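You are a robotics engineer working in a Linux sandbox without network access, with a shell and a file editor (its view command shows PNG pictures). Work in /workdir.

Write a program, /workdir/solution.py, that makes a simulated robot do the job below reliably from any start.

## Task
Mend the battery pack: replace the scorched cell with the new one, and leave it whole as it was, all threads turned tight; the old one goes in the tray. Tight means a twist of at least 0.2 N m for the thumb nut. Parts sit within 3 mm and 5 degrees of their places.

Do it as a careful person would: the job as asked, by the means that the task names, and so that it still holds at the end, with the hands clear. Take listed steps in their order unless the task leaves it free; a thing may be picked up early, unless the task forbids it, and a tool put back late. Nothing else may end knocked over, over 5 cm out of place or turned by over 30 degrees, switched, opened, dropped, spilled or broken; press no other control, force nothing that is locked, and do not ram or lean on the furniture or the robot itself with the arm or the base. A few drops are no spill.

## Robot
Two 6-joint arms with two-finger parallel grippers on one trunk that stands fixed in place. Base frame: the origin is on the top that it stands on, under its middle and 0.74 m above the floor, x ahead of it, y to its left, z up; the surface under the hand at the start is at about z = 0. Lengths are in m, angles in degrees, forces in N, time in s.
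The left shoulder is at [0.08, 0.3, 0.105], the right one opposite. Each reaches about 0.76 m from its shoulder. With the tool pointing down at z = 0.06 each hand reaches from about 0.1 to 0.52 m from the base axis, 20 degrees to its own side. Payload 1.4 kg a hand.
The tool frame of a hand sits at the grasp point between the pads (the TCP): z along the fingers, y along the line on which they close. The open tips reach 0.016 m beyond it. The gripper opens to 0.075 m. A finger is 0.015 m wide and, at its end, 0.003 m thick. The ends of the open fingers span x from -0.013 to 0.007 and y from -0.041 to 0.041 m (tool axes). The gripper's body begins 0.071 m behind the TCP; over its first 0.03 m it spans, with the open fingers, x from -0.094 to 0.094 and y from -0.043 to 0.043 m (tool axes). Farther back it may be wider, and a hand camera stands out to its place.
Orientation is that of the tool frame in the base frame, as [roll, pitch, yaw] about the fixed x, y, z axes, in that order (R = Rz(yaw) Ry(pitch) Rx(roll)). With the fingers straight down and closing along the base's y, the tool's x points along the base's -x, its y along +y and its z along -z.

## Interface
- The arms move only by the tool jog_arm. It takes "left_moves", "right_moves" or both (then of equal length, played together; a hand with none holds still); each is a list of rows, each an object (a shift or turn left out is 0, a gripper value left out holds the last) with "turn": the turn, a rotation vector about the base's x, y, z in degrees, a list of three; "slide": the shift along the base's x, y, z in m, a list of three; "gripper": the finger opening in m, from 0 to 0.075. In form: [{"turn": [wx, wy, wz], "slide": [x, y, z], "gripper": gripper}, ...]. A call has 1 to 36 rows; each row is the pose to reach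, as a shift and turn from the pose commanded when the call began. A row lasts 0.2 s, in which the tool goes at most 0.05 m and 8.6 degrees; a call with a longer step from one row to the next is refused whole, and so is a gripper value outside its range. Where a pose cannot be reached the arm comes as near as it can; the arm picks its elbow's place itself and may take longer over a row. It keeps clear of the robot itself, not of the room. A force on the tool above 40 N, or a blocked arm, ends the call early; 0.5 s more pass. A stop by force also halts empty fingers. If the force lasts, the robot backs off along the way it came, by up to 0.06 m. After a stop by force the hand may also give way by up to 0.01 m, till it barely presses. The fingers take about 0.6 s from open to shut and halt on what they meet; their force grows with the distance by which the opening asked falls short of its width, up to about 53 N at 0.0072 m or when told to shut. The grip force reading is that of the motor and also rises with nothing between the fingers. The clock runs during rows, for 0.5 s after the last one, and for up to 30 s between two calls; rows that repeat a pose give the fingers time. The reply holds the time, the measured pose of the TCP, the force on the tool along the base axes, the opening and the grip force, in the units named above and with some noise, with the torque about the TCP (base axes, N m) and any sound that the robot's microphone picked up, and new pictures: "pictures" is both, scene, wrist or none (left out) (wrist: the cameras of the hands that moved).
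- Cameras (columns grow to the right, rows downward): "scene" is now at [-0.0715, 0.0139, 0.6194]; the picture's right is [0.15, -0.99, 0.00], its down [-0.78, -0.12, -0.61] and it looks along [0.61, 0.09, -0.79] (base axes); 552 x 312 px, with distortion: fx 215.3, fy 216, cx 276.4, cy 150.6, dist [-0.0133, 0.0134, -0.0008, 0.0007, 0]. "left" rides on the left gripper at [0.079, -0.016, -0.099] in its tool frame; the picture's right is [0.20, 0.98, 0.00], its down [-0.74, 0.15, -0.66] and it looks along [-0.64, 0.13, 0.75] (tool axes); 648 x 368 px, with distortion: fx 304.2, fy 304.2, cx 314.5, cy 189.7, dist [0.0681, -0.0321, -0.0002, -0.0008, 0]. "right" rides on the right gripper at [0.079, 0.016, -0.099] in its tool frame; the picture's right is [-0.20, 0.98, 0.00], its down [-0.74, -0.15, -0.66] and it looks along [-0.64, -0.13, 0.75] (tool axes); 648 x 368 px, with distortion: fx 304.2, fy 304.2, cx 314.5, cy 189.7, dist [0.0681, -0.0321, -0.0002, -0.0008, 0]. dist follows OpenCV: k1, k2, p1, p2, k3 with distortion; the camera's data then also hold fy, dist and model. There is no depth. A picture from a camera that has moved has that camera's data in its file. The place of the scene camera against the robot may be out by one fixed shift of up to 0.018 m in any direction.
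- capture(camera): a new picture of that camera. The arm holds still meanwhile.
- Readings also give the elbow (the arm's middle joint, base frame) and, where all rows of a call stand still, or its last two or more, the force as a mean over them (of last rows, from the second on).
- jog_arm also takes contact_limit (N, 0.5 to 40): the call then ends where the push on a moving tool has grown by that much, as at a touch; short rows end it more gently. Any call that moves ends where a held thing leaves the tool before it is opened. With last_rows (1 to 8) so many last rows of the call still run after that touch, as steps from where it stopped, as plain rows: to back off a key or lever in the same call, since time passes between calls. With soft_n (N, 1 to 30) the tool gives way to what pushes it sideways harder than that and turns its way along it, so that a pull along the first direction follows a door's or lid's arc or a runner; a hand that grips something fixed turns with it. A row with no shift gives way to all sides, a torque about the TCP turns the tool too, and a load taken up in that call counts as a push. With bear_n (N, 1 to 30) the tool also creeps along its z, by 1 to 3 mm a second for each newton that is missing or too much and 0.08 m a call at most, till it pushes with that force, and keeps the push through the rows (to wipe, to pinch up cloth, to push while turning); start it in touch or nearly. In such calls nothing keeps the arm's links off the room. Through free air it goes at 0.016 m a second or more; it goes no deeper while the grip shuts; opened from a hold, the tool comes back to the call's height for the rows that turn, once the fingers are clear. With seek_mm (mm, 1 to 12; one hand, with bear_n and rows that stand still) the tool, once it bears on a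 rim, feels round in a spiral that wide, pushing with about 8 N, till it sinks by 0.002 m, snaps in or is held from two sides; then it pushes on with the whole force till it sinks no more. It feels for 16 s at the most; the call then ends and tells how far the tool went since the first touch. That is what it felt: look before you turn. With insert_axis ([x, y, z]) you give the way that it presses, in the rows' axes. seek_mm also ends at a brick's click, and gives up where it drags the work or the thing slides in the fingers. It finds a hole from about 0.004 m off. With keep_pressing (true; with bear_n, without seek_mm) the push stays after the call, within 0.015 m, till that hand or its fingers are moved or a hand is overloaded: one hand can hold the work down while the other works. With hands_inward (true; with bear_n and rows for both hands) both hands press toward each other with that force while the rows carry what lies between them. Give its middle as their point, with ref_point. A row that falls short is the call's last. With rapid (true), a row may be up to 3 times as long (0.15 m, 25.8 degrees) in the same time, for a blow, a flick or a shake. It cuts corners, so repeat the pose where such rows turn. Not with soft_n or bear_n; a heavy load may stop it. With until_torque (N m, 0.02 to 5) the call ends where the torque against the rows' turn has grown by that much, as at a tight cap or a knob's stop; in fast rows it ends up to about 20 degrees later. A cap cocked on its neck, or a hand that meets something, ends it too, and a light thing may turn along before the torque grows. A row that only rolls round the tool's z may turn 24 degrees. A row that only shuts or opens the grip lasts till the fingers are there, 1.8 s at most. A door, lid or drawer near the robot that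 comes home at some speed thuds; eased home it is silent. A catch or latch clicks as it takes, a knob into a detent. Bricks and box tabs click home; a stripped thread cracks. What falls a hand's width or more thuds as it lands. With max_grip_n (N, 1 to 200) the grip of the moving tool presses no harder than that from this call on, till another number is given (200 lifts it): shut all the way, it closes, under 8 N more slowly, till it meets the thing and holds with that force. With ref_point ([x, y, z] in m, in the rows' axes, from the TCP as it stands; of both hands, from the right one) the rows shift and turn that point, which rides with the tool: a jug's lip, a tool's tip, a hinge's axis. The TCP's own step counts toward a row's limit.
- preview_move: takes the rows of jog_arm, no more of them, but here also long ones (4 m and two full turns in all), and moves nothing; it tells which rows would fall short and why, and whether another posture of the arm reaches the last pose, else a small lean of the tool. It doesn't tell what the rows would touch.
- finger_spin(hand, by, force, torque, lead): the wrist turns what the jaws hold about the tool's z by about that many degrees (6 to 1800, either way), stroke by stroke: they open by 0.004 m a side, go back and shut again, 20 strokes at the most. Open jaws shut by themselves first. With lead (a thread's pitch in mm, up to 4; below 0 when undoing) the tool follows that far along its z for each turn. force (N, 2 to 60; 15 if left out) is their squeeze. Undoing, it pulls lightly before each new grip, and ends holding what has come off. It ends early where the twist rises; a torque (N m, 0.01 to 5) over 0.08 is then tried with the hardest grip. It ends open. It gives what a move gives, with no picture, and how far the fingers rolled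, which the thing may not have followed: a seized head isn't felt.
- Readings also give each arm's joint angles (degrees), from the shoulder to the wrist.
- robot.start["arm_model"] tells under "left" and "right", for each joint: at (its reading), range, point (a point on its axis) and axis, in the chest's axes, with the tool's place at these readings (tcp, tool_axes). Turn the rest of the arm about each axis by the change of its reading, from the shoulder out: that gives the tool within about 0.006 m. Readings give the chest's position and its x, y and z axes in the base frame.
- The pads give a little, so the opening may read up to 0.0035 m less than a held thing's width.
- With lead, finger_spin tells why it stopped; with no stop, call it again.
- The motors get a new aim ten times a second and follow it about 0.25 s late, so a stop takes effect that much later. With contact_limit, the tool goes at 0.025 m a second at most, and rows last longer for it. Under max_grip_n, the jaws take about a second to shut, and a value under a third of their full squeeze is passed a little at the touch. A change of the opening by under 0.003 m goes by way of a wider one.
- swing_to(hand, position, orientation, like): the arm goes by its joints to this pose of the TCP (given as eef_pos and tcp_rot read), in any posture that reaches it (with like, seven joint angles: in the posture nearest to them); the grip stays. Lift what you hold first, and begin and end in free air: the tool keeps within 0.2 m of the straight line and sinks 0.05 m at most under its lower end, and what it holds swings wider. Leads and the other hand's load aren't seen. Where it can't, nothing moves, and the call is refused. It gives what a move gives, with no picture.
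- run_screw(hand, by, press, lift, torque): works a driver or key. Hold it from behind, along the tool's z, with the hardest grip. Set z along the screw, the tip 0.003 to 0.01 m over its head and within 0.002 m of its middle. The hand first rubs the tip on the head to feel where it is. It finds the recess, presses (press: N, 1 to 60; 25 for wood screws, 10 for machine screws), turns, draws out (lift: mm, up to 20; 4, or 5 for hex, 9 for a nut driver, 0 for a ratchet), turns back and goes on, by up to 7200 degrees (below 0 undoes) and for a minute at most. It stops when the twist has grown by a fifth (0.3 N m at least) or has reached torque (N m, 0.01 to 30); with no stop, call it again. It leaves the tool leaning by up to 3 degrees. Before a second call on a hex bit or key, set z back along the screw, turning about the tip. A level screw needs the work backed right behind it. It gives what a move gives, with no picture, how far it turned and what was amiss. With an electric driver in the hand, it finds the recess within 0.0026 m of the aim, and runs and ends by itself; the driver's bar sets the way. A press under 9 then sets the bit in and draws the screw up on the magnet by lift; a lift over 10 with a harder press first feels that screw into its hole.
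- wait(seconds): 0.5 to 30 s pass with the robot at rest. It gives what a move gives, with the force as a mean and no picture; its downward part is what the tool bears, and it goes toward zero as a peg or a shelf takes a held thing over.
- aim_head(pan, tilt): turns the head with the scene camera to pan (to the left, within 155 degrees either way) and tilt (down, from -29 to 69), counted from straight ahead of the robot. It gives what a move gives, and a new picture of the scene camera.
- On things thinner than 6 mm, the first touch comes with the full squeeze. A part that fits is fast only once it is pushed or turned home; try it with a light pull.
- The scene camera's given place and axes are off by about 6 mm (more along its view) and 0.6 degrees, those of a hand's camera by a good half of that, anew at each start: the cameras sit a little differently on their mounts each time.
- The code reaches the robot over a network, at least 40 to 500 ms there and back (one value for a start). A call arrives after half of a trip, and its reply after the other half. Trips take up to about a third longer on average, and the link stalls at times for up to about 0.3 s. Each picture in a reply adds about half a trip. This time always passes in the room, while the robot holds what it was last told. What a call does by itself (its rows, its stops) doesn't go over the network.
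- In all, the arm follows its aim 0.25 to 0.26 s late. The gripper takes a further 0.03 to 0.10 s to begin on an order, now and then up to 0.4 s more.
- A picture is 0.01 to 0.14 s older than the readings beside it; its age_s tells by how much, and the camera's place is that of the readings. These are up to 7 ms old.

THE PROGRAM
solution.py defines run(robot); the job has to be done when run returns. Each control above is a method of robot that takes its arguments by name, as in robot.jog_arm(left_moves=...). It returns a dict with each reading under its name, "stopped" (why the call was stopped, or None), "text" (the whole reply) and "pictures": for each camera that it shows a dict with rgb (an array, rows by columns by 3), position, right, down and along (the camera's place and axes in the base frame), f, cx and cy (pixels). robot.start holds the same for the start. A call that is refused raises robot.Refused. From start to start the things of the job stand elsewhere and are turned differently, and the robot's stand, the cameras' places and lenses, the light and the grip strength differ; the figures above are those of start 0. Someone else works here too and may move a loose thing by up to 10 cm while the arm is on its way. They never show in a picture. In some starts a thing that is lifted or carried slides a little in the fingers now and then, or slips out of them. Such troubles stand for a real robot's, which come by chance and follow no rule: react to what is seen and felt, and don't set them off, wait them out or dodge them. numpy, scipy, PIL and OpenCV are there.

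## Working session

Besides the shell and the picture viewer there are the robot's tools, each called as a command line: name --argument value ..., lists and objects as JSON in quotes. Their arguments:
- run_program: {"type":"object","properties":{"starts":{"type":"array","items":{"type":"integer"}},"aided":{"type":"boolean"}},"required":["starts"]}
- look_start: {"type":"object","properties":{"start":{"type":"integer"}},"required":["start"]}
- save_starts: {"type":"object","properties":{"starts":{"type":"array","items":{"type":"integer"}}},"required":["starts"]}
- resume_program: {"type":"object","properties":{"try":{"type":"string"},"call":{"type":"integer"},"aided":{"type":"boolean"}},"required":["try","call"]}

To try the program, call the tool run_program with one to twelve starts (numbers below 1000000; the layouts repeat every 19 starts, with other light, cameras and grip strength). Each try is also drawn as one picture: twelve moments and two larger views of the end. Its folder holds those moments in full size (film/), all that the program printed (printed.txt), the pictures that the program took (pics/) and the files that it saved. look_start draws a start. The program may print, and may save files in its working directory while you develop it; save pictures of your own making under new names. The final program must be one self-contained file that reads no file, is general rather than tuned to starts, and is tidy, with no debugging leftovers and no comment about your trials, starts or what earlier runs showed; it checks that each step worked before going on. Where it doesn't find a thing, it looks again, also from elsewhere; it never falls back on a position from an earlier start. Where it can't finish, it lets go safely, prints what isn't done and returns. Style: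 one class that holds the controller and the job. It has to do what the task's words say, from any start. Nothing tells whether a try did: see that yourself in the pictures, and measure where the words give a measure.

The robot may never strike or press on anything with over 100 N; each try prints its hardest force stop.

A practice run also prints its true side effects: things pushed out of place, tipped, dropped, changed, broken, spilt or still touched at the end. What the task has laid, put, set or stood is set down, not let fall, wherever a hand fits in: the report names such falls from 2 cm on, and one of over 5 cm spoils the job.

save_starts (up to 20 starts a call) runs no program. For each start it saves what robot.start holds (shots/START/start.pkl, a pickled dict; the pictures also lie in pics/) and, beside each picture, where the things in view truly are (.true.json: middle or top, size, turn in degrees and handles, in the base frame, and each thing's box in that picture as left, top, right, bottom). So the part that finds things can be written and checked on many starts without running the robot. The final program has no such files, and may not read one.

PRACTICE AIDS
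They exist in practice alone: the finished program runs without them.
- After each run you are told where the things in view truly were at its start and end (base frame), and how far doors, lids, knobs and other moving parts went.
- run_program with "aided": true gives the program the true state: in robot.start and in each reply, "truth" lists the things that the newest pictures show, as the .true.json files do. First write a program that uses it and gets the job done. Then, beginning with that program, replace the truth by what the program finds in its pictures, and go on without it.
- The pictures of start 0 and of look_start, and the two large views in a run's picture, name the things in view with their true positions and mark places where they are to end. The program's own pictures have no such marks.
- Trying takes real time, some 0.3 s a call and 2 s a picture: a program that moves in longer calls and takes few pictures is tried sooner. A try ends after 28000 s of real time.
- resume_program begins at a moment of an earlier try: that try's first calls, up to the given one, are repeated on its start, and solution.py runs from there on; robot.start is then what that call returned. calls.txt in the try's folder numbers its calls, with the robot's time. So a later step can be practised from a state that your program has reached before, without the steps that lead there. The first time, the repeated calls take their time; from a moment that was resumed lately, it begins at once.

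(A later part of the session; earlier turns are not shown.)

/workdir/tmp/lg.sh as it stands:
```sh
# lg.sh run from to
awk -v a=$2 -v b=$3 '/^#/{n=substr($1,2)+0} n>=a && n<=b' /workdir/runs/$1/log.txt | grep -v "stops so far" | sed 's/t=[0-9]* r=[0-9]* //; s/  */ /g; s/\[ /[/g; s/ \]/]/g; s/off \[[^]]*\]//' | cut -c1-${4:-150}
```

```bash
cd /workdir
bash tmp/lg.sh 035_start49 152 176 140; echo; bash tmp/lg.sh 035_start44 14 26 140
```

```text
#152 grip 0.000 tool [343.5 -260.5 72.7] F [-0.6, 0.3, -0.4] [-0.01, 0.0, -0.03] gap 0.0172 34.4
#153 move [343.5 -260.5 104.7] miss [-0.7 0.1 1.4 0.1 -0. 0.] F [1.9, 0.5, -0.5]
#154 move [336.8 -305.1 103.3] miss [2.1 0.1 2.5 0. 0. -0.] F [-1.1, 0.0, -1.5]
#155 travel to [337. -29. 116.] [51. 31. 66. 84. -2. -66.] room 3 miss [-1.4 1. -4.4 -0.1 -0. 0.1]
#156 sight tray True 0.81 104 [-5.7 4. 1.4 0.1 -0. 1.9] at [331. -24.4 1.4]
#157 travel to [337. -29. 116.] [51. 31. 68. 82. -2. -66.] room 37 miss [0.1 0.3 2.4 0.1 -0.2 -0.]
#158 in hand old cell 0.89 62 [-0.4 -0.3 0.5 0.1 -0.8 0.] [-1.8 -0.3 34.7]
#159 touch [337. -29.4 67.2] miss [-0. -0.7 -5.4 -0.5 -0.1 -0.3] F [0.2, 1.1, 2.7]
#160 touch [337. -28.7 72.2] miss [-0.5 -0. -1. -0.2 0. -0.] F [0.2, 0.3, 0.9]
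#161 grip 0.031 tool [337.1 -29.2 73.2] F [-2.3, -3.1, -1.7] [-0.02, -0.04, 0.0] gap 0.0309 0.0
#162 move [337.1 -29.2 113.2] miss [-0. 0.9 1.1 0.1 -0.2 0.] F [-2.2, -2.8, -2.3]
#162 MARK fit_new_cell
#163 travel to [106. -117. 105.] [88. -20. 124. 76. -2. -94.] room 22 miss [-1.4 0.2 -5.3 -0.3 -0.3 0.2]
#164 sight new cell True 0.80 117 [-1.3 -1. -1.3 0.2 0.3 -0.] at [104.2 -117.7 32.6]
#165 move [104.5 -118.1 77.1] miss [0.2 0.8 2.9 -0. 0. 0.1] F [-0.6, -1.8, -1.4]
#166 refine new cell 0.88 164 [0.1 -0.1 -1. 0.1 -0.3 -0.]
#167 move [104.4 -118.3 66.1] miss [0.6 -2.1 1. 0.1 -0.2 0.] F [0.7, 0.7, -1.0]
#168 move [104.4 -118.3 66.1] miss [0.8 0.7 -1.2 -0.2 -0.1 -0.2] F [0.6, -1.7, 0.4]
#169 grip 0.000 tool [104.4 -118.3 67.1] F [0.3, -1.0, 0.1] [0.0, 0.01, -0.06] gap 0.017 33.9
 !! 171 stopped in row 8 (right hand): the held thing left the tool; the commanded pose is now the measured one ['stopped in row 8 (right ha
Trying again: the new cell slipped out of the fingers
#172 grip 0.010 tool [336.3 -304.8 105.3] F [0.6, -0.2, -1.6] [-0.02, -0.03, 0.0] gap 0.0099 0.0
#173 move [336.3 -304.8 145.3] miss [-0.8 -0.4 0.6 0. 0.1 -0.1] F [-1.9, -0.4, -1.6]
#174 sight new cell False 0.30 29 [34.2 -2.3 0. 0.1 -0. -0.] at [370.3 -307.4 33.]
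#175 travel to [296. -305. 148.] [0. -7. 104. 73. -2. 3.] room 37 miss [0.7 -1. -1.3 0.2 0. 0.1]
#176 sight new cell WIDE True 0.94 59 [53.6 -3.8 -24.8 10. 89.6 4.5] at [389.7 -308.9 8.2]
Trying again: the hand can't get at the new cell

#14 grip 0.000 tool [424. -158.2 76.5] F [3.2, 0.2, 0.0] [0.04, 0.11, -0.02] gap 0.0263 49.7
#15 move [424. -158.2 90.5] miss [1.8 1.6 7.5 0.6 -0.6 -0.] F [-1.2, -1.1, -6.0]
#16 move [424. -158.2 85.5] miss [-1.2 1.2 0.5 0.4 0. -0.] F [-2.5, 0.1, -6.6]
#17 move [365.3 -176.2 85.5] miss [1.1 0.9 1.5 0.5 -0.5 0.] F [3.7, 1.1, -5.0]
#18 touch [365.3 -176.2 69.5] miss [2.4 1.3 -6.6 -0. 0.2 0.1] F [2.3, -1.1, -1.5]
#19 grip 0.038 tool [363.1 -175.3 76.7] F [1.0, 0.6, -1.0] [-0.08, 0.02, 0.0] gap 0.0382 0.1
#20 move [363.1 -175.3 111.7] miss [-2.4 -3.1 -10.5 -1.4 1.6 0.] F [0.0, -0.2, 0.0]
#21 pack 0.79 451 [1.1 1. 1.9 1.1 -1. -0.2]  at [358.1 -180.3] -54.3
#21 MARK stand_up new cell
Trying again: a place is out of the arm's reach
#22 grip 0.048 tool [364.6 -170.3 124.2] F [1.1, 0.6, -0.6] [-0.04, -0.03, 0.02] gap 0.0483 0.1
#23 move [364.6 -170.3 164.2] miss [1.1 0.3 -2.2 -0.1 0.3 -0.1] F [-2.4, -0.7, -1.8]
#24 travel to [228. -304. 118.] [-57. -2. 135. 83. 41. 41.] room 38 miss [1.5 -2.4 0. -0.3 -0.5 -0.1]
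#25 sight new cell True 0.70 37 [-1.7 -1.2 0.3 0. 0. 0.] at [230.6 -293.1 32.8]
#26 move [226.1 -304.7 56.] miss [-0.1 -1.3 0.4 -0.1 -0.2 -0.] F [-0.6, 2.1, -1.2]
```

```bash
cd /workdir; ls; wc -l src/*.py; ls runs | tail -20; cat tmp/mk.py
```

```text
pics
runs
shots
solution.py
src
start0
tmp
  304 src/ctrl.py
   85 src/devbase.py
   84 src/geom.py
  757 src/job.py
   65 src/kin.py
   21 src/model.py
  115 src/shapes.py
  314 src/vision.py
 1745 total
034_start16
034_start24
034_start29
034_start3
034_start8
035_start38
035_start39
035_start40
035_start41
035_start42
035_start43
035_start44
035_start45
035_start46
035_start47
035_start48
035_start49
036_start43
037_start43
038_start43
# mk.py experiment.py [run dir, mark]
import sys,pickle,base64
s=''.join(open(f'/workdir/src/{f}.py').read() for f in('geom','kin','model','shapes','vision','ctrl','job','devbase'))
def hook(old,new):
    global s
    assert old in s,old
    s=s.replace(old,new+old,1)
hook("        if not self.follow(*best.parts","        self.last_room = best.room\n")
hook("        if found.support > 0.6 and found.count > 25:","        self.last_fit = found\n")
hook("        order = np.argsort(colours)","        self.last_colours = colours\n")
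hook("        return lift > 5 and","        self.last_off = (lift, found.support)\n")
hook("            if found.support > 0.7 and difference(found.frame, seat)","            self.seen_nut(found, seat)\n")
if len(sys.argv)>2:
    st=pickle.load(open(sys.argv[2]+'/log.pkl','rb'))['marks'][sys.argv[3]]
    s+='\nimport base64\nSTATE=pickle.loads(base64.b64decode(%r))\n'%base64.b64encode(st); print('resume at call',pickle.loads(st)['n'])
s+=open(sys.argv[1]).read()+'''
def run(robot):
    if 'STATE' not in globals(): s=Dev(robot)
    else:
        s=Dev.__new__(Dev); s.log=[]; s.views=[]; s.t0=time.time(); s.robot,s.reply=robot,robot.start
        s.__dict__.update(STATE); s.troubles=RuntimeError,ValueError,robot.Refused
        if s.side+'_eef_pos' not in s.reply: s.call('wait',seconds=0.5)
    import sys,io; out=sys.stdout
    if not getattr(s,'fake',0): sys.stdout=io.StringIO()
    try: job(s)
    except Exception:
        import traceback; print(traceback.format_exc())
    finally:
        s.save()
        if sys.stdout is not out:
            text=sys.stdout.getvalue(); sys.stdout=out; open('log.txt','w').write(text)
            print(' | '.join(l[:70] for l in text.split('\\n') if 'Trying' in l or 'Error' in l or 'RESULT' in l or 'Stopped' in l or 'mended' in l)[-300:])
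'''
open('/workdir/solution.py','w').write(s)
```

```bash
cd /workdir; cat src/job.py
```

```text
    def fit_pack(self, view, guess, span):
        """The best of several fits of the pack to a picture; with a wide span it may have swung round the hand."""
        def starts():
            yield guess
            if wide:
                yield from swung(guess, self.tool()[:3, 3], np.radians([-21, -7, -14, -28, 7]))
            yield search(view, shape, guess, span, np.arange(-2 - 3 * wide, 3 + 3 * wide) * 5 * DEG, self.load())[0]
            for x, y in ((8, 0), (-8, 0), (0, 8), (0, -8), (16, 0), (-16, 0)):
                yield guess @ shifted(x * MM, y * MM)

        wide = span > 0.03
        shape, doubt = self.pack_shape(), 3 * self.pack_doubt() + np.diag(spread(12, 12, 0, 0, 0, 5) ** 2)
        fits = (fit(view, shape, guess, doubt, self.load(), start=start) for start in starts())
        return best_of(fits, 0.7 if wide else 0.78)

    def watch_pack(self, span=0.015):
        """Takes a picture and learns from it where the pack is; gives the fit, or None if it isn't there."""
        view = self.look()
        if self.held:
            self.inspect(view)
        found = self.fit_pack(view, self.pack, span)
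        if found.support < 0.52 or found.count < 40:
            return None
        self.register(view, found)
        return found

    def inspect(self, view):
        """Measures how the held thing sits in the fingers."""
        tool = self.tool()
        axes = np.kron(np.eye(2), tool[:3, :3])
        doubt = axes @ np.diag(spread(3, 0.4, 3, 0.5, 3, 0.5) ** 2) @ axes.T
        fits = (fit(view, self.held.shape, tool @ self.held.frame, doubt, self.scenery(),
                    start=tool @ shifted(z=slide * MM) @ self.held.frame) for slide in (0, -4, 4, 8))
        found = best_of(fits, 0.8)
        if found.support > 0.6:
            self.held.frame = inverse(tool) @ found.frame
        return found

    # ------------------------------------------------------------ finding things

    def survey(self):
        """Finds the things on the bench with the scene camera, keeping the best sight of each."""
        picture = self.call("capture", camera="scene")["pictures"]["scene"]
        view = develop(picture, camera_frame(picture))
        ball = np.stack(combine(*[[-0.036, 0.036]] * 3), -1)
        for side in ("left", "right"):
            foot = self.foot_of(side)
            frames = links(foot, backward(foot, self.read_tool(side)))
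            chain = [foot * [1, 1, 0], *(frame[:3, 3] for frame in frames[1:5]), apply(frames[6], [-0.044, 0, -0.11])]
            for begin, end in zip(chain, chain[1:]):
                hide(view, np.vstack([begin + ball, end + ball]), grey=True)
            hide(view, apply(frames[6], HULL[(HULL[:, 2] > -0.11) & (HULL[:, 0] < 0.02)]), grey=True)
        for name, shape in (("tray", TRAY), ("pack", self.pack_shape()), ("holder", HOLDER),
                            ("leaflet", LEAFLET), ("new cell", CELL)):
            if name == "leaflet":
                frame, _ = search(view, shape, flat(0.55, 0, -np.pi / 2) @ LEANING, 0.35, np.arange(-80, 81, 8) * DEG)
                frame, score = search(view, shape, frame, 0.025, np.arange(-6, 7, 2) * DEG)
            else:
                paint, rests = KINDS[name.split()[0]]
                frame, score = scan(view, shape, paint, rests[:1])
            if name not in self.surveyed or score > self.surveyed[name].score:
                self.surveyed[name] = Record(shape=shape, frame=frame, score=score)
            if self.surveyed[name].score > 0.3:
                cover(view, shape, self.surveyed[name].frame)

    def viewpoints(self, place, distance):
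        """Tool frames from which the hand's camera sees a place from three sides; none if it is too far."""
        yaw, lean, more = combine(np.arange(0, 360, 15) * DEG, np.arange(0, 41, 10) * DEG, [0, 0.03])
        tools = pose(place) @ downward(yaw, lean) @ shifted(0.02 + more, 0, -distance - more)
        room = self.rate(tools, rise=0)
        score = np.where(room > 0.005, room - 0.015 * lean - 0.1 * more, -1)
        roll = np.nan_to_num(self.joints_for(tools)[:, 5])
        return [tools[(score - 0.02 * abs(roll - wanted)).argmax()] for wanted in (0, -1.2, 1.2) if score.max() > -1]

    def roam(self, place, distance):
        """Yields pictures of a place from three sides, and then of the rest of the bench."""
        spots = np.stack(combine([0.15, 0.33, 0.51], np.arange(-0.45, 0.46, 0.18), [0.06]), -1)
        spots = spots[on_bench(*spots.T[:2])]
        for spot in [None, *spots[np.linalg.norm(spots - place, axis=1).argsort()]]:
            for tool in self.viewpoints(place, distance) if spot is None else self.viewpoints(spot, 0.1)[:1]:
                self.travel(tool, grip=None if self.held else 0.075)
                yield self.look(calibrate=not self.held)

    def seek_pack(self):
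        """Finds the pack, and which way round it stands, from above it; gives the picture."""
        for view in self.roam(self.on_pack(0, 60), 0.09):
            for wide in (False, True):
                guess = scan(view, self.pack_shape(), ORANGE if "lid" in self.fitted else TEAL,
                             [UPRIGHT])[0] if wide else self.pack
                found = max((self.fit_pack(view, guess @ turned(Z, turn), 0.05) for turn in (0, np.pi)),
                            key=lambda found: found.support)
                if found.support > 0.66 and found.count > 150:
                    self.pack = flat(*found.frame[:2, 3], heading(found.frame))
                    self.unsettle(0.03, 10)
                    self.register(view, found)
                    return view
        raise RuntimeError("the pack can't be found")

    def hover(self, goal, **options):
        """Takes the hand to goal(), a frame that depends on where the pack is seen."""
        for _ in range(3):
            aim = goal()
            self.travel(aim, **options)
            self.unsettle(0.001, 0.5)
            if not self.watch_pack():
                self.seek_pack()
            elif np.linalg.norm(goal()[:3, 3] - aim[:3, 3]) < 0.008:
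                self.home = self.pack if self.home is None else self.home
                return
        raise RuntimeError("the pack can't be made out from near by")

    def sight(self, view, name, span=0.025):
        """Seeks a loose thing in a picture, so far round its last place or, with no span, all over."""
        thing, others = self.things[name], self.scenery(name) + self.load()
        spins = span and thing.shape[:, 7].all() and abs(thing.frame[2, 2]) > 0.9
        if span:
            guesses = [thing.frame @ end for end in (UPRIGHT, FLIP)[:1 + (name == "new cell")]]
            guesses += [search(view, thing.shape, guess, span, [0] if spins else np.radians([-8, -4, 0, 4, 8]),
                               others)[0] for guess in guesses]
        else:
            for body in others:
                cover(view, *body)
            guesses = [scan(view, thing.shape, *KINDS[name.split()[0]])[0]]
        fits = [best_fit(view, thing.shape, guess, spread(8, 8, 1.5, 0.5, 0.5, 0.1 if spins else 5), others)
                for guess in guesses]
        found = max(fits, key=lambda found: found.support * (found.count > 25)
                    + search(view, thing.shape, found.frame, 2 * MM, others=others)[1])
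        if found.support > 0.6 and found.count > 25:
            thing.frame = found.frame
        return thing.frame is found.frame

    def locate(self, name):
        """Measures where a loose thing is; False if that is not where it was believed to be."""
        before, start, gap = self.things[name].frame, self.tool(), self.reading("finger_gap")
        near = self.sight(self.look(), name)
        if not (near or any(self.sight(view, name, None) for view in self.roam(before[:3, 3], 0.12))):
            raise RuntimeError(f"the {name} can't be found")
        now = self.things[name].frame
        if np.linalg.norm(now[:3, 3] - before[:3, 3]) > 0.008 or now[:3, 2] @ before[:3, 2] < 0.95:
            return False
        if not near:
            self.things[name].frame = pose(now[:3, 3], before[:3, :3])
            self.travel(start, grip=None if self.held else gap)
        return True

    def refine(self, name):
        """Corrects the place of a loose thing between the fingers, if a picture shows it well."""
        thing = self.things[name]
        found = best_fit(self.look(), thing.shape, thing.frame, spread(3, 3, 1.5, 0.5, 0.5, 1), self.scenery(name))
        if found.support > 0.6 and np.linalg.norm(difference(found.frame, thing.frame)[:3]) < 0.008:
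            thing.frame = found.frame
        return found

    def scorched_slot(self, view):
        """The one slot whose cell shows no colour of a sound one, if the picture tells."""
        pixels = np.argwhere(view.seen[::2, ::2])[:, ::-1] * 2.0
        depth, paint, _ = cast(view, [(self.pack_shape(), self.pack)], pixels)
        x, _, z = apply(inverse(self.pack), view.frame[:3, 3] + rays(view, pixels) * depth[:, None]).T / MM
        green = -sample(view.tone, pixels)[:, 1]
        sides = [green[(paint == TEAL) & (abs(x - slot) < 8) & (z > 33) & (z < 57)] for slot in SLOTS]
        colours = np.array([np.median(side) if len(side) > 15 else np.inf for side in sides])
        order = np.argsort(colours)
        return order[0] if colours[order[0]] < 0.15 and 0.3 < colours[order[1]] < np.inf else None

    # ------------------------------------------------------------ taking and setting down

    def on_pack(self, x, z):
        return apply(self.pack, np.stack(np.broadcast_arrays(x, 0, z), -1) * MM)

    def berth(self, name):
        """Where a part sits in the pack, as x and z, and how far above that it first catches; in mm."""
        if name.startswith("nut"):
            return POSTS[int(name[-1])], NUT_SEAT + THREAD, STUD_TOP - NUT_SEAT - THREAD
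        return (0, LID_SEAT, STUD_TOP - LID_SEAT) if name == "lid" else (SLOTS[self.slot], CELL_SEAT, SOCKET)

    def seat(self, name):
        return pose(self.on_pack(*self.berth(name)[:2]), self.pack[:3, :3])

    def hold(self, name, shape, frame):
        """Shuts the fingers on a thing that lies between them."""
        gap = self.grip(0, 40)
        if abs(gap + 0.0015 - 2 * bounds(shape)[0, 3]) > 0.004:
            raise RuntimeError(f"the fingers missed the {name}")
        self.things.pop(name, None)
        self.fitted.pop(name, None)
        self.held = Record(name=name, shape=shape, frame=inverse(self.tool()) @ frame, gap=gap)
        self.held.frame[1, 3] = 0

    def note_let_go(self):
        """Notes where the thing that has left the fingers will be: in its seat, or on the bench below."""
        name, shape, frame = self.held.name, self.held.shape, self.tool() @ self.held.frame
        x, z, mouth = self.berth(name)
        off = difference(frame, self.seat(name))[:3] / MM
        if np.hypot(*off[:2]) < 5 and off[2] < mouth - 2:
            self.fitted[name] = lifted(shape, x, z)
        else:
            self.things[name] = Record(shape=shape, frame=flat(*frame[:2, 3], heading(frame)) @ resting(shape, UPRIGHT))
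        self.held = None

    def lose(self):
        self.lost = self.held.name
        self.note_let_go()
        raise RuntimeError(f"the {self.lost} slipped out of the fingers")

    def release(self, wider=0.012):
        if self.held:
            self.note_let_go()
        self.grip(min(0.075, self.reading("finger_gap") + wider))

    def rise(self, height, **options):
        self.move(self.eased(raised(self.tool(), height)), **options)

    def pick(self, name, grasps):
        """Picks a loose thing up by the grasp that has most room; False if none has any."""
        thing = self.things[name]
        spins = ALL_ROUND if thing.shape[:, 7].all() else ALL_ROUND[:1]
        for _ in range(4):
            tools = (thing.frame @ spins[:, None] @ grasps).reshape(-1, 4, 4)
            score = np.where(abs(tools[:, 2, 1]) < 0.1, self.rate(tools, [name], 0.04), -1)
            if score.max() < 0.004:
                return False
            effort = np.abs(np.nan_to_num(self.joints_for(tools)) - self.joints()).max(1)
            spin, number = divmod((score - 0.002 * effort).argmax(), len(grasps))
            thing.frame, chosen = thing.frame @ spins[spin], grasps[number]
            clear = apply(thing.frame, skin(thing.shape))[:, 2].max() - apply(thing.frame @ chosen, HULL)[:, 2].min()
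            self.travel(self.eased(raised(thing.frame @ chosen, clear + 0.022)),
                        grip=2 * bounds(thing.shape)[0, 3] + 0.02)
            if self.locate(name):
                self.move(raised(thing.frame @ chosen, 0.01))
                self.refine(name)
                self.move(thing.frame @ chosen, pace=0.005)
                self.settle(thing.frame @ chosen, MM, 1)
                self.hold(name, thing.shape, thing.frame)
                return True
        raise RuntimeError(f"the {name} doesn't stay where it is seen")

    def fetch(self, name, grasps, makeshifts):
        """Picks a thing up by one of the grasps, if need be after moving it by a makeshift one."""
        if not self.pick(name, grasps):
            if self.pick(name, makeshifts):
                self.park(grasps)
            if not self.pick(name, grasps):
                raise RuntimeError(f"the hand can't get at the {name}")

    def bench_place(self, tilt, *later):
        """A free place of the bench for the held thing, tilted so, that also suits one of each later set of grasps."""
        x, y, yaw = combine(np.arange(0.1, 0.48, 0.02), np.arange(-0.42, 0.43, 0.02), np.arange(0, 360, 20) * DEG)
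        out = np.hypot(x - self.foot[0], y - self.foot[1])
        places = (flat(x, y, yaw) @ resting(self.held.shape, tilt))[on_bench(x, y) & (out > 0.17) & (out < 0.39)]
        apart = self.room(places, skin(self.held.shape))
        score = 0.7 * apart
        for grasps in [[inverse(self.held.frame)], *later]:
            left = score > 0
            score[left] = np.minimum(score[left], np.max([self.rate(places[left] @ tool) for tool in grasps], axis=0))
        if score.max() <= 0:
            raise RuntimeError(f"there is no room for the {self.held.name}")
        way = np.linalg.norm(places[:, :3, 3] - self.tool()[:3, 3], axis=1)
        return places[np.where(score > 0, score + 0.05 * apart.clip(0, 0.08) - 0.01 * way, -1).argmax()]

    def set_down(self, place, height=0.02, wider=0.014):
        """Brings the held thing to rest at a place, and opens the fingers."""
        self.travel(raised(place, height) @ inverse(self.held.frame))
        self.inspect(self.look())
        goal = place @ inverse(self.held.frame)
        self.move(raised(goal, -4 * MM), pace=0.004, touch=True)
        self.move(raised(self.tool(), -0.5 * MM), touch=True)
        name = self.held.name
        self.release(wider)
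        self.things[name].frame = place

    def park(self, *later):
        """Sets the held thing down, as it hangs, on a free place of the bench."""
< truncated lines 273-461 >
...lf):
        name = "new cell"
        if name in self.fitted:
            return
        self.stand_up(name)
        self.fetch(name, TOP_GRASPS[:1], grasp(18, np.arange(-50, 61, 10)))
        turns = turned(Z, np.array([0, np.pi]))
        turn = turns[slack(self.joints_for(raised(self.seat(name) @ turns, 0.03) @ TOP_GRASPS[0])).argmax()]
        self.hover(lambda: self.beside_pack(raised(self.seat(name) @ turn, 0.032) @ inverse(self.held.frame)))
        self.move(raised(self.seat(name) @ turn, 0.032) @ inverse(self.held.frame), pace=0.008)
        self.watch_pack()
        self.insert(turn)
        self.rise(0.035)

    # ------------------------------------------------------------ the lid: contact board and spacer together

    def take_lid_off(self):
        if "lid" in self.fitted:
            self.take("lid", LID, LID_GRASPS)
            self.rise(0.04, pace=0.004)
            self.park()

    def fit_lid(self):
        if "lid" in self.fitted:
            return
        fitting = slack(self.joints_for(raised(self.seat("lid") @ LID_GRASPS, 0.04))) > 2
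        self.fetch("lid", LID_GRASPS[fitting], grasp(5, *combine(np.arange(-20, 41, 10), [0, 180])))
        self.hover(lambda: self.beside_pack(raised(self.seat("lid"), 0.042) @ inverse(self.held.frame)))
        self.move(raised(self.seat("lid"), 0.04) @ inverse(self.held.frame), pace=0.008)
        self.watch_pack()
        self.insert(UPRIGHT)
        self.rise(0.035)

    # ------------------------------------------------------------ the nuts

    def at_nut(self, post, height, roll):
        """The tool round a nut that stands so many mm above its seat, with the last joint at roll degrees."""
        return self.over(self.on_pack(POSTS[post], NUT_SEAT + 23.5 + height), roll * DEG)

    def nut_height(self, post):
        return np.clip(PITCH * self.undone[post] / 360, 0, THREAD)

    def count_turn(self, post, begin, end):
        """Notes that a nut is turned with the last joint going from one roll to another."""
        yaws = np.unwrap(heading(self.at_nut(post, 0, np.linspace(begin, end, 4))))
        self.undone[post] += 0.992 * (yaws[-1] - yaws[0]) / DEG
        self.fitted[f"nut {post}"] = lifted(NUT, POSTS[post], NUT_SEAT + self.nut_height(post))

    def reach_nut(self, post, roll):
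        self.hover(lambda: self.at_nut(post, 20, roll), grip=0.034)
        self.move(self.at_nut(post, self.nut_height(post), roll))
        self.settle(self.at_nut(post, self.nut_height(post), roll), tries=1)

    def twirl(self, post, turn, push=0):
        """One stroke that turns a loose nut to the left by up to so many degrees, aimed so many mm too deep.

        The fingers then let go and swing back round the nut, over the terminals.
        """
        begin = np.sign(turn) * ROLL
        end = begin - 2 * ROLL * np.clip(turn / STROKE, -1, 1)
        self.count_turn(post, begin, end)
        height = self.nut_height(post)
        forth = self.joints_for(self.at_nut(post, height - push, begin + (end - begin) * EASE))
        back = self.joints_for(self.at_nut(post, height + (6 - height) * HUMP, end + (begin - end) * EASE))
        if not self.follow(0.022, forth, 0.036, back, rapid=True):
            raise RuntimeError(f"the hand was stopped at a nut ({self.reply['stopped']})")
        self.unsettle(0.001, 0.7)
        if not (self.watch_pack() or self.watch_pack(0.04)):
            raise RuntimeError("the pack has shifted under the hand")

    def came_off(self):
        """Whether the nut in the fingers is seen to have risen from the pack, rather than lifting it."""
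        self.unsettle(0.004, 5)
        found = self.fit_pack(self.look(), self.pack, 0.04)
        lift = (inverse(found.frame) @ self.tool() @ self.held.frame)[2, 3] / MM - NUT_SEAT - THREAD
        return lift > 5 and found.support > 0.5

    def take_nut_off(self, post):
        """Undoes a nut, the last of its thread under a light pull, and parks it."""
        name = f"nut {post}"
        if name not in self.fitted:
            return
        if not any(self.undone):
            self.bring_pack_near(0.005)
        self.reach_nut(post, ROLL)
        while self.undone[post] < FREE_TURN - 180:
            self.twirl(post, FREE_TURN - 140 - self.undone[post])
        height, turn = self.nut_height(post), FREE_TURN + 40 - self.undone[post]
        end = ROLL - 2 * ROLL * (turn / STROKE if turn > 20 else 1)
        self.count_turn(post, ROLL, end)
        self.hold(name, NUT, raised(self.seat(name), (height - THREAD) * MM))
        share = np.linspace(0, 1, 21)[1:]
        path = self.at_nut(post, height + np.minimum(4, 8 * share), ROLL + (end - ROLL) * share)
        jammed = not self.follow(self.joints_for(path), rapid=True, until_torque=0.08)
        self.rise(0.011, pace=0.003)
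        if not self.came_off():
            self.held, roll = None, self.joints()[5] / DEG
            back = min(ROLL, roll + 120 * jammed)
            self.undone[post] = FREE_TURN + 70 if jammed else self.undone[post]
            self.count_turn(post, roll, back)
            self.follow(self.joints_for(self.at_nut(post, THREAD, roll + (back - roll) * share)))
            raise RuntimeError(f"the {name} hasn't come off")
        self.undone[post] = FREE_TURN
        self.rise(0.01, pace=0.005)
        self.watch_pack(0.04)
        self.park()

    def fit_nut(self, post):
        name = f"nut {post}"
        if name in self.fitted:
            return
        self.fetch(name, grasp(10.5)[None], grasp(10.5, np.arange(-30, 41, 10)))
        turns = turned(Z, np.pi * (1 - post) + np.radians([-40, 40, -90, 90, 180]))
        fitting = self.rate(raised(self.seat(name) @ turns, 0.02) @ grasp(10.5), ["pack"], 0.003) > 0.008
        turn = turns[fitting.argmax()]
        self.hover(lambda: raised(self.seat(name) @ turn, 0.026) @ inverse(self.held.frame))
        self.insert(turn)
        self.rise(0.022)

    def run_nut_down(self, post):
        """Turns a nut down its thread, by count, to somewhat above its seat."""
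        if self.undone[post] > 100:
            self.reach_nut(post, -ROLL)
            while self.undone[post] > 100:
                self.twirl(post, 50 - self.undone[post], push=3 * (self.undone[post] > FREE_TURN - 400))
            self.rise(0.02)

    def braced(self, post, tool):
        """The joints' aim with which the tool, at a frame round a nut, presses the pack to the bench through it.

        As far as the fingers close along the pack, they also bear toward its far end, whose friction counts most.
        """
        end, along = np.sign(POSTS[post]), tool[:3, 0] @ self.pack[:3, 1]
        force = self.pack[:3, :3] @ (BRACING * [end * along ** 2, end * along ** 2, 1])
        tilt = -end * along * X
        joints = self.joints_for(tool @ shifted(z=13 * MM) @ pose(turn=rotation(TILT * tilt)) @ shifted(z=-13 * MM))
        arms = levers(self.foot + self.shift, joints + self.offsets, self.on_pack(POSTS[post], NUT_SEAT + 10))
        return joints + np.r_[force, tool[:3, :3] @ tilt * TILTING] @ arms / STIFFNESS

    def wrench(self, post, roll, pieces, place):
        """From a roll of the wrist on, turns a braced nut to the right by so many times 30 degrees.

        It ends where the camera sees the pack slide along: the nut then resists with more than the bench's
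        friction, and the pack is turned back by it, toward a place. Gives the degrees that the pack slid.
        """
        def play(path):
            if not self.follow(path, touch=True):
                raise RuntimeError(f"the hand was stopped at a nut ({self.reply['stopped']})")

        self.reach_nut(post, roll)
        tools = self.at_nut(post, 0.5, roll) @ turned(Z, np.arange(-2, 6 * pieces + 1) * 5 * DEG)
        free, braced = self.joints_for(tools), np.array([self.braced(post, tool) for tool in tools])
        if abs(self.grip(0) + 0.0015 - 2 * NUT[0, 2]) > 0.004:
            raise RuntimeError(f"the fingers missed the nut {post}")
        play(np.linspace(free[2], braced[2], 8)[1:])
        for now in range(8, len(tools), 6):
            play(braced[now - 5:now + 1])
            before = self.pack
            self.unsettle(0.006, 10)
            if not self.watch_pack(0.04):
                raise RuntimeError("the pack can't be made out from the nut")
            slid = difference(before, self.pack)[5] / DEG
            if slid > 8:
                break
        play(np.linspace(braced[now], free[now], 6)[1:])
        back = round(difference(place, self.pack)[5] / DEG / 5) + 1
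        if slid > 8 and back > 0:
            play(free[:now][::-1][:back])
            self.pack = flat(*before[:2, 3], heading(place))
            self.unsettle(0.006, 4)
        self.release(0.011)
        self.rise(0.02)
        return slid

    def tighten_nut(self, post):
        """Turns a nut to its seat, and on, with the fingers along the pack, until the pack slides twice instead."""
        self.bring_pack_near(0.005)
        place, rolls, slides = self.pack, np.arange(12 - ROLL, ROLL - 26, 2), []
        if not any(self.wrench(post, rolls[0], 7, place) > 8 for _ in range(6)):
            raise RuntimeError(f"the nut {post} doesn't reach its seat")
        while len(slides) < 2 or min(slides[-2:]) < 15:
            if len(slides) == 10:
                raise RuntimeError(f"the nut {post} doesn't get tight")
            midway = self.at_nut(post, 0, rolls) @ turned(Z, 15 * DEG)
            slides.append(self.wrench(post, rolls[np.abs(midway[:, :3, 1] @ self.pack[:3, 0]).argmax()], 1, place))

    # ------------------------------------------------------------ the job

    def choose_arm(self):
        """Surveys the bench and takes the arm that has to stretch least."""
        def stretch(side):
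            places = np.array([self.surveyed[name].frame[:3, 3] for name in ("pack", "pack", "tray", "new cell")])
            return ((np.hypot(*(places - self.foot_of(side)).T[:2]) - 0.38).clip(0) ** 2).sum()

        self.survey()
        self.use(min(("left", "right"), key=stretch))
        self.pack = self.surveyed["pack"].frame
        self.note_survey(np.zeros(3))
        self.look(calibrate=True)

    def note_survey(self, error):
        self.things = {name: Record(shape=thing.shape, frame=pose(error) @ thing.frame)
                       for name, thing in self.surveyed.items()
                       if name in ("tray", "new cell") or name != "pack" and thing.score > 0.3}

    def get_bearings(self):
        """Looks at the pack from three sides to learn the arm's errors and which cell is scorched."""
        self.slot = self.scorched_slot(self.seek_pack())
        self.survey()
        error = (self.pack - self.surveyed["pack"].frame)[:3, 3]
        self.note_survey(error * (np.linalg.norm(error) < 0.04))
        for tool in self.viewpoints(self.on_pack(0, 60), 0.08)[1:]:
            self.travel(tool)
            view = self.look(calibrate=True)
            found = self.fit_pack(view, self.pack, 0.025)
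            if found.support > 0.6:
                self.register(view, found)
                self.slot = self.scorched_slot(view) if self.slot is None else self.slot
        if self.slot is None:
            raise RuntimeError("no cell can be told as the scorched one")
        for name in ("tray", "new cell"):
            if self.surveyed[name].score < 0.3:
                self.locate(name)
        del self.fitted[f"cell {self.slot}"]
        self.fitted["old cell"] = lifted(SCORCHED, SLOTS[self.slot], CELL_SEAT)
        cell = self.things["new cell"]
        cell.shape, cell.frame = for_slot(CELL, self.slot), cell.frame @ turned(Y, np.pi * self.slot)

    def check_pack(self):
        """Draws the hand clear and sees that the pack stands whole, with no nut left above the board."""
        view = self.seek_pack()
        for post in (0, 1):
            name = f"nut {post}"
            seat, rest = self.seat(name), [(shape, self.pack) for part, shape in self.fitted.items() if part != name]
            found = best_of((fit(view, NUT, seat, spread(0.5, 0.5, 6, 0.2, 0.2, 0.1), rest, start=raised(seat, depth))
                             for depth in np.linspace(-THREAD, 0, 3) * MM), 0.9)
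            if found.support > 0.7 and difference(found.frame, seat)[2] > -THREAD / 2 * MM and found.count > 25:
                raise RuntimeError(f"the {name} stands above the board")

    def recover(self):
        """Gets the hand free and empty after a step has failed, and finds what has slipped from it."""
        if self.held:
            self.rise(0.015)
            self.park()
        else:
            self.release(0.01)
            self.rise(0.04)
        if self.lost in self.things and not self.in_tray(self.lost):
            self.locate(self.lost)
        self.lost = None

    def attempt(self, step, *arguments):
        for tries_left in (4, 3, 2, 1, 0):
            try:
                if tries_left < 4:
                    self.recover()
                return step(*arguments)
            except self.troubles as trouble:
                if not tries_left:
                    raise
                print(f"Trying again: {trouble}")

    def give_up(self):
        """Leaves the hand empty and clear, as far as that can be done safely."""
        self.lost = None
        try:
            self.recover()
        except self.troubles as trouble:
            print(f"The hand can't get clear: {trouble}")

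    def mend(self):
        steps = [("survey the bench", self.choose_arm),
                 ("find the scorched cell", self.get_bearings),
                 ("bring the pack within reach", self.bring_pack_near),
                 ("stand the new cell the right way up", self.stand_up, "new cell"),
                 ("take off the first nut", self.take_nut_off, 0),
                 ("take off the second nut", self.take_nut_off, 1),
                 ("take off the board and spacer", self.take_lid_off),
                 ("put the scorched cell in the tray", self.discard_old_cell),
                 ("fit the new cell", self.fit_new_cell),
                 ("fit the spacer and board", self.fit_lid),
                 ("fit the first nut", self.fit_nut, 0),
                 ("run the first nut down", self.run_nut_down, 0),
                 ("fit the second nut", self.fit_nut, 1),
                 ("run the second nut down", self.run_nut_down, 1),
                 ("tighten the first nut", self.tighten_nut, 0),
                 ("tighten the second nut", self.tighten_nut, 1),
                 ("put the pack back in its place", self.put_pack_back),
                 ("check the pack", self.check_pack)]
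        for number, (_, *step) in enumerate(steps):
            try:
                self.attempt(*step)
            except self.troubles as trouble:
                self.give_up()
                print(f"Stopped, as {trouble}. Not done: {', '.join(step[0] for step in steps[number:])}.")
                return
        print("The pack is mended.")
```

```bash
cd /workdir; sed -n 270,463p src/job.py
```

```text
    def park(self, *later):
        """Sets the held thing down, as it hangs, on a free place of the bench."""
        axis = (self.tool() @ self.held.frame)[2, :3]
        tilt = turned(Y, np.round(np.arctan2(-axis[0], axis[2]) / (np.pi / 2)) * np.pi / 2)
        self.set_down(self.bench_place(tilt, *later))
        self.rise(0.04)

    def take(self, name, shape, grasps):
        """Grips a part that sits in the pack."""
        chosen = grasps[slack(self.joints_for(raised(self.seat(name) @ grasps, 0.035))).argmax()]
        self.hover(lambda: self.eased(raised(self.seat(name) @ chosen, 0.04)), grip=2 * bounds(shape)[0, 3] + 0.014)
        self.move(raised(self.seat(name) @ chosen, 0.004))
        self.watch_pack()
        self.settle(self.seat(name) @ chosen)
        self.hold(name, shape, self.seat(name))

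    def insert(self, turn):
        """Feels the held part, turned so, down into its seat, trying the likeliest spots first, and lets it go."""
        goal = self.seat(self.held.name) @ turn @ inverse(self.held.frame)
        mouth = self.berth(self.held.name)[2] * MM
        spots = np.stack(combine(*[np.arange(-4, 4.1, 0.25) * MM] * 2), -1)
        chance = np.exp(-np.linalg.norm(spots, axis=1) / MM)
        for _ in range(16):
            aim = shifted(*spots[chance.argmax()]) @ goal
            self.move(raised(aim, mouth + 4 * MM), pace=0.008)
            self.settle(raised(aim, mouth + 4 * MM), 0.5 * MM)
            self.move(raised(aim, mouth - 8 * MM), pace=0.003, touch=True)
            reached = difference(self.tool(), goal)[:3]
            if reached[2] < mouth - 4 * MM:
                break
            chance *= 1 - 0.95 * np.exp(-(np.linalg.norm(spots - reached[:2], axis=1) / (1.1 * MM)) ** 4)
        else:
            self.move(raised(aim, mouth + 8 * MM))
            raise RuntimeError(f"the {self.held.name} doesn't go in")
        goal = shifted(*reached[:2]) @ goal
        for sway in (0, 2, 4):
            self.move(raised(goal, -5 * MM), pace=0.004, touch=True)
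            if difference(self.tool(), goal)[2] < 3 * MM:
                self.move(raised(self.tool(), -MM), touch=True)
                return self.release()
            angle = np.arange(1, 17) * np.pi / 4
            ring = shifted(np.cos(angle) * (sway + 2) * MM, np.sin(angle) * (sway + 2) * MM) @ raised(self.tool(), -4 * MM)
            self.follow(self.joints_for(ring), touch=True)
        self.move(raised(goal, mouth + 8 * MM), pace=0.005)
        raise RuntimeError(f"the {self.held.name} doesn't go home")

    # ------------------------------------------------------------ the whole pack

    def carry_plan(self, place):
        """The pack's way to a place, the best grasp for it, and the least room along it."""
        step = difference(place, self.pack)
        way = np.array([nudged(self.pack, step * share) for share in np.linspace(0, 1, 9)])
        apart = self.room(way, skin(BASE), ["pack"])
        lean, yaw, along = combine(np.arange(-20, 31, 10), [0, 180], np.arange(-30, 31, 10))
        grasps = grasp(LID_SEAT + 5, lean, yaw, along)
        tools = way[::2, None] @ grasps
        score = self.rate(tools.reshape(-1, 4, 4), ["pack"], 0.035).reshape(5, -1).min(0)
        roll = np.nan_to_num(self.joints_for(tools)[..., 5])
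        score[np.ptp(roll, axis=0) > np.pi] = -1
        best = (score.clip(None, 0.02) - 1e-4 * abs(lean) - 1.5e-4 * abs(along)).argmax()
        return grasps[best], min(score[best], apart.min() - min(apart[0], apart[-1], 0.02) + 0.012)

    def carry_pack(self, place):
        """Carries the closed pack, just clear of the bench, to a place."""
        chosen, room = self.carry_plan(place)
        if room < 0.003:
            raise RuntimeError("there is no way to carry the pack")
        self.hover(lambda: self.eased(raised(self.pack @ chosen, 0.04)), grip=0.042)
        self.move(self.pack @ chosen, pace=0.008)
        self.settle(self.pack @ chosen, MM, 1)
        if abs(self.grip(0) - 0.026) > 0.004:
            raise RuntimeError("the fingers missed the pack")
        chosen = inverse(self.pack) @ self.tool()
        try:
            self.rise(0.014, pace=0.004)
            self.settle(raised(self.pack @ chosen, 0.009), 2 * MM, 1)
            self.move(raised(place @ chosen, 0.009), pace=0.01)
            self.move(raised(place @ chosen, -0.007), pace=0.003, touch=True)
        finally:
            frame = self.tool() @ inverse(chosen)
            self.pack = flat(*frame[:2, 3], heading(frame))
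            self.unsettle(0.005, 3)
        self.release()
        self.rise(0.035)
        if not self.watch_pack():
            self.seek_pack()

    def work_room(self, places):
        """For each place of the pack, the hand's room while it turns the nuts, and the pack's to slide round them."""
        passing = ["pack", "new cell"]
        score = np.full(len(places), np.inf)
        for x, turn in zip(*combine(POSTS, [-14, -28])):
            swung = places @ shifted(x * MM) @ turned(Z, turn * DEG) @ shifted(-x * MM)
            score = np.minimum(score, self.room(swung, skin(BASE), passing) + 0.012)
        for x, roll in zip(*combine(POSTS, [0, -110, 110, -55, 55])):
            left = score > 0
            nuts = (places[left] @ shifted(x * MM, 0, (NUT_SEAT + 24) * MM))[:, :3, 3]
            score[left] = np.minimum(score[left], self.rate(self.over(nuts, roll * DEG), passing, 0.028))
        return score

    def bring_pack_near(self, enough=0.017):
        """Draws the pack to where the wrist can turn both nuts, unless it has enough room there."""
        if self.work_room(self.pack[None])[0] > enough:
            return
        x, y, turn = combine(*[np.arange(-0.2, 0.21, 0.02)] * 2, np.arange(-60, 61, 15) * DEG)
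        places = flat(x + self.pack[0, 3], y + self.pack[1, 3], turn + heading(self.pack))
        ends = scatter(places, np.array([[-0.1, 0, 0], [0.1, 0, 0]]))
        score = np.minimum(self.work_room(places), self.room(places, skin(BASE), ["pack"])).clip(None, 0.03)
        score[~on_bench(ends[..., 0], ends[..., 1]).all(1)] = -1
        order = np.argsort(0.1 * np.hypot(x, y) + 0.008 * abs(turn) - score)
        for place in places[order[score[order] > 0.012]][:150]:
            if self.carry_plan(place)[1] > 0.008:
                return self.carry_pack(place)
        raise RuntimeError("there is no place where the hand could turn the nuts")

    def put_pack_back(self):
        if np.linalg.norm(difference(self.home, self.pack) * [1, 1, 0, 0, 0, 0.1]) > 0.012:
            self.carry_pack(self.home)

    # ------------------------------------------------------------ the cells

    def stand_up(self, name):
        """Gets a cell to stand on the bench with its frame upright; an inverted one is laid down on the way."""
        for _ in range(4):
            up = self.things[name].frame[2, 2]
            if up > 0.7:
                return
            if up > -0.7:
                self.fetch(name, grasp(8, [-52, 52]), grasp(0, np.arange(52, 129, 19)))
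            else:
                self.fetch(name, grasp(-8, [-128, 128]), grasp(-18, np.arange(130, 241, 10)))
                self.change_ends(name)
            self.set_down(self.bench_place(UPRIGHT))
            self.rise(0.04)
            self.locate(name)
        raise RuntimeError(f"the {name} doesn't stay standing")

    def change_ends(self, name):
        """Lays the held cell down and, with the fingers close about it, swings over to its other end."""
        side = np.sign(self.tool()[2, 0])
        grasps = grasp(np.linspace(-8, 8, 13), side * np.linspace(128, 52, 13))
        self.set_down(self.bench_place(turned(Y, side * np.pi / 2), grasps[6:7], grasps[12:]), wider=0.01)
        cell = self.things[name]
        self.follow(self.joints_for(raised(cell.frame, MM) @ grasps))
        self.refine(name)
        self.settle(cell.frame @ grasps[-1], MM)
        self.hold(name, cell.shape, cell.frame)

    def beside_pack(self, tool):
        """The tool shifted out of the row, to the side where it has more room."""
        tools = pose(np.outer([-0.045, 0.045], self.pack[:3, 1])) @ tool
        return tools[self.rate(tools, ["pack"], 0).argmax()]

    def tray_place(self, tool):
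        """The best place for a cell in the tray, if the hand gets there in this grasp."""
        x, y, yaw = combine(np.linspace(-0.04, 0.04, 5), np.linspace(-0.026, 0.026, 5), np.arange(0, 360, 15) * DEG)
        places = self.things["tray"].frame @ flat(x, y, yaw, 36.5 * MM)
        score = self.rate(places @ tool, rise=0.045).clip(None, 0.015) - 0.05 * np.hypot(x, y)
        return places[score.argmax()] if score.max() > 0.003 else None

    def in_tray(self, name):
        place = apply(inverse(self.things["tray"].frame), self.things[name].frame[:3, 3])
        return (np.abs(place[:2]) < TRAY[0, 2:4] - 0.01).all()

    def discard_old_cell(self):
        name = "old cell"
        if name in self.things and self.in_tray(name):
            return
        if name in self.fitted:
            self.take(name, SCORCHED, TOP_GRASPS)
            self.rise(0.032, pace=0.005)
            self.move(self.beside_pack(self.tool()), pace=0.008)
        else:
            self.stand_up(name)
            self.fetch(name, TOP_GRASPS[:1], grasp(18, np.arange(-50, 61, 10)))
        for _ in range(5):
            place = self.tray_place(inverse(self.held.frame))
            if place is None:
                fitting = [tool for tool in grasp(18, np.arange(20, 61, 10)) if self.tray_place(tool) is not None]
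                if not fitting:
                    raise RuntimeError("the tray is out of reach")
                self.park(fitting[1:2] or fitting)
                self.fetch(name, np.array(fitting[1:2] or fitting), TOP_GRASPS[:1])
                continue
            self.travel(raised(place, 0.045) @ inverse(self.held.frame))
            if self.locate("tray"):
                self.set_down(place, 0.045)
                return self.rise(0.04)
        raise RuntimeError("the tray doesn't stay where it is seen")

    def fit_new_cell(self):
        name = "new cell"
        if name in self.fitted:
```

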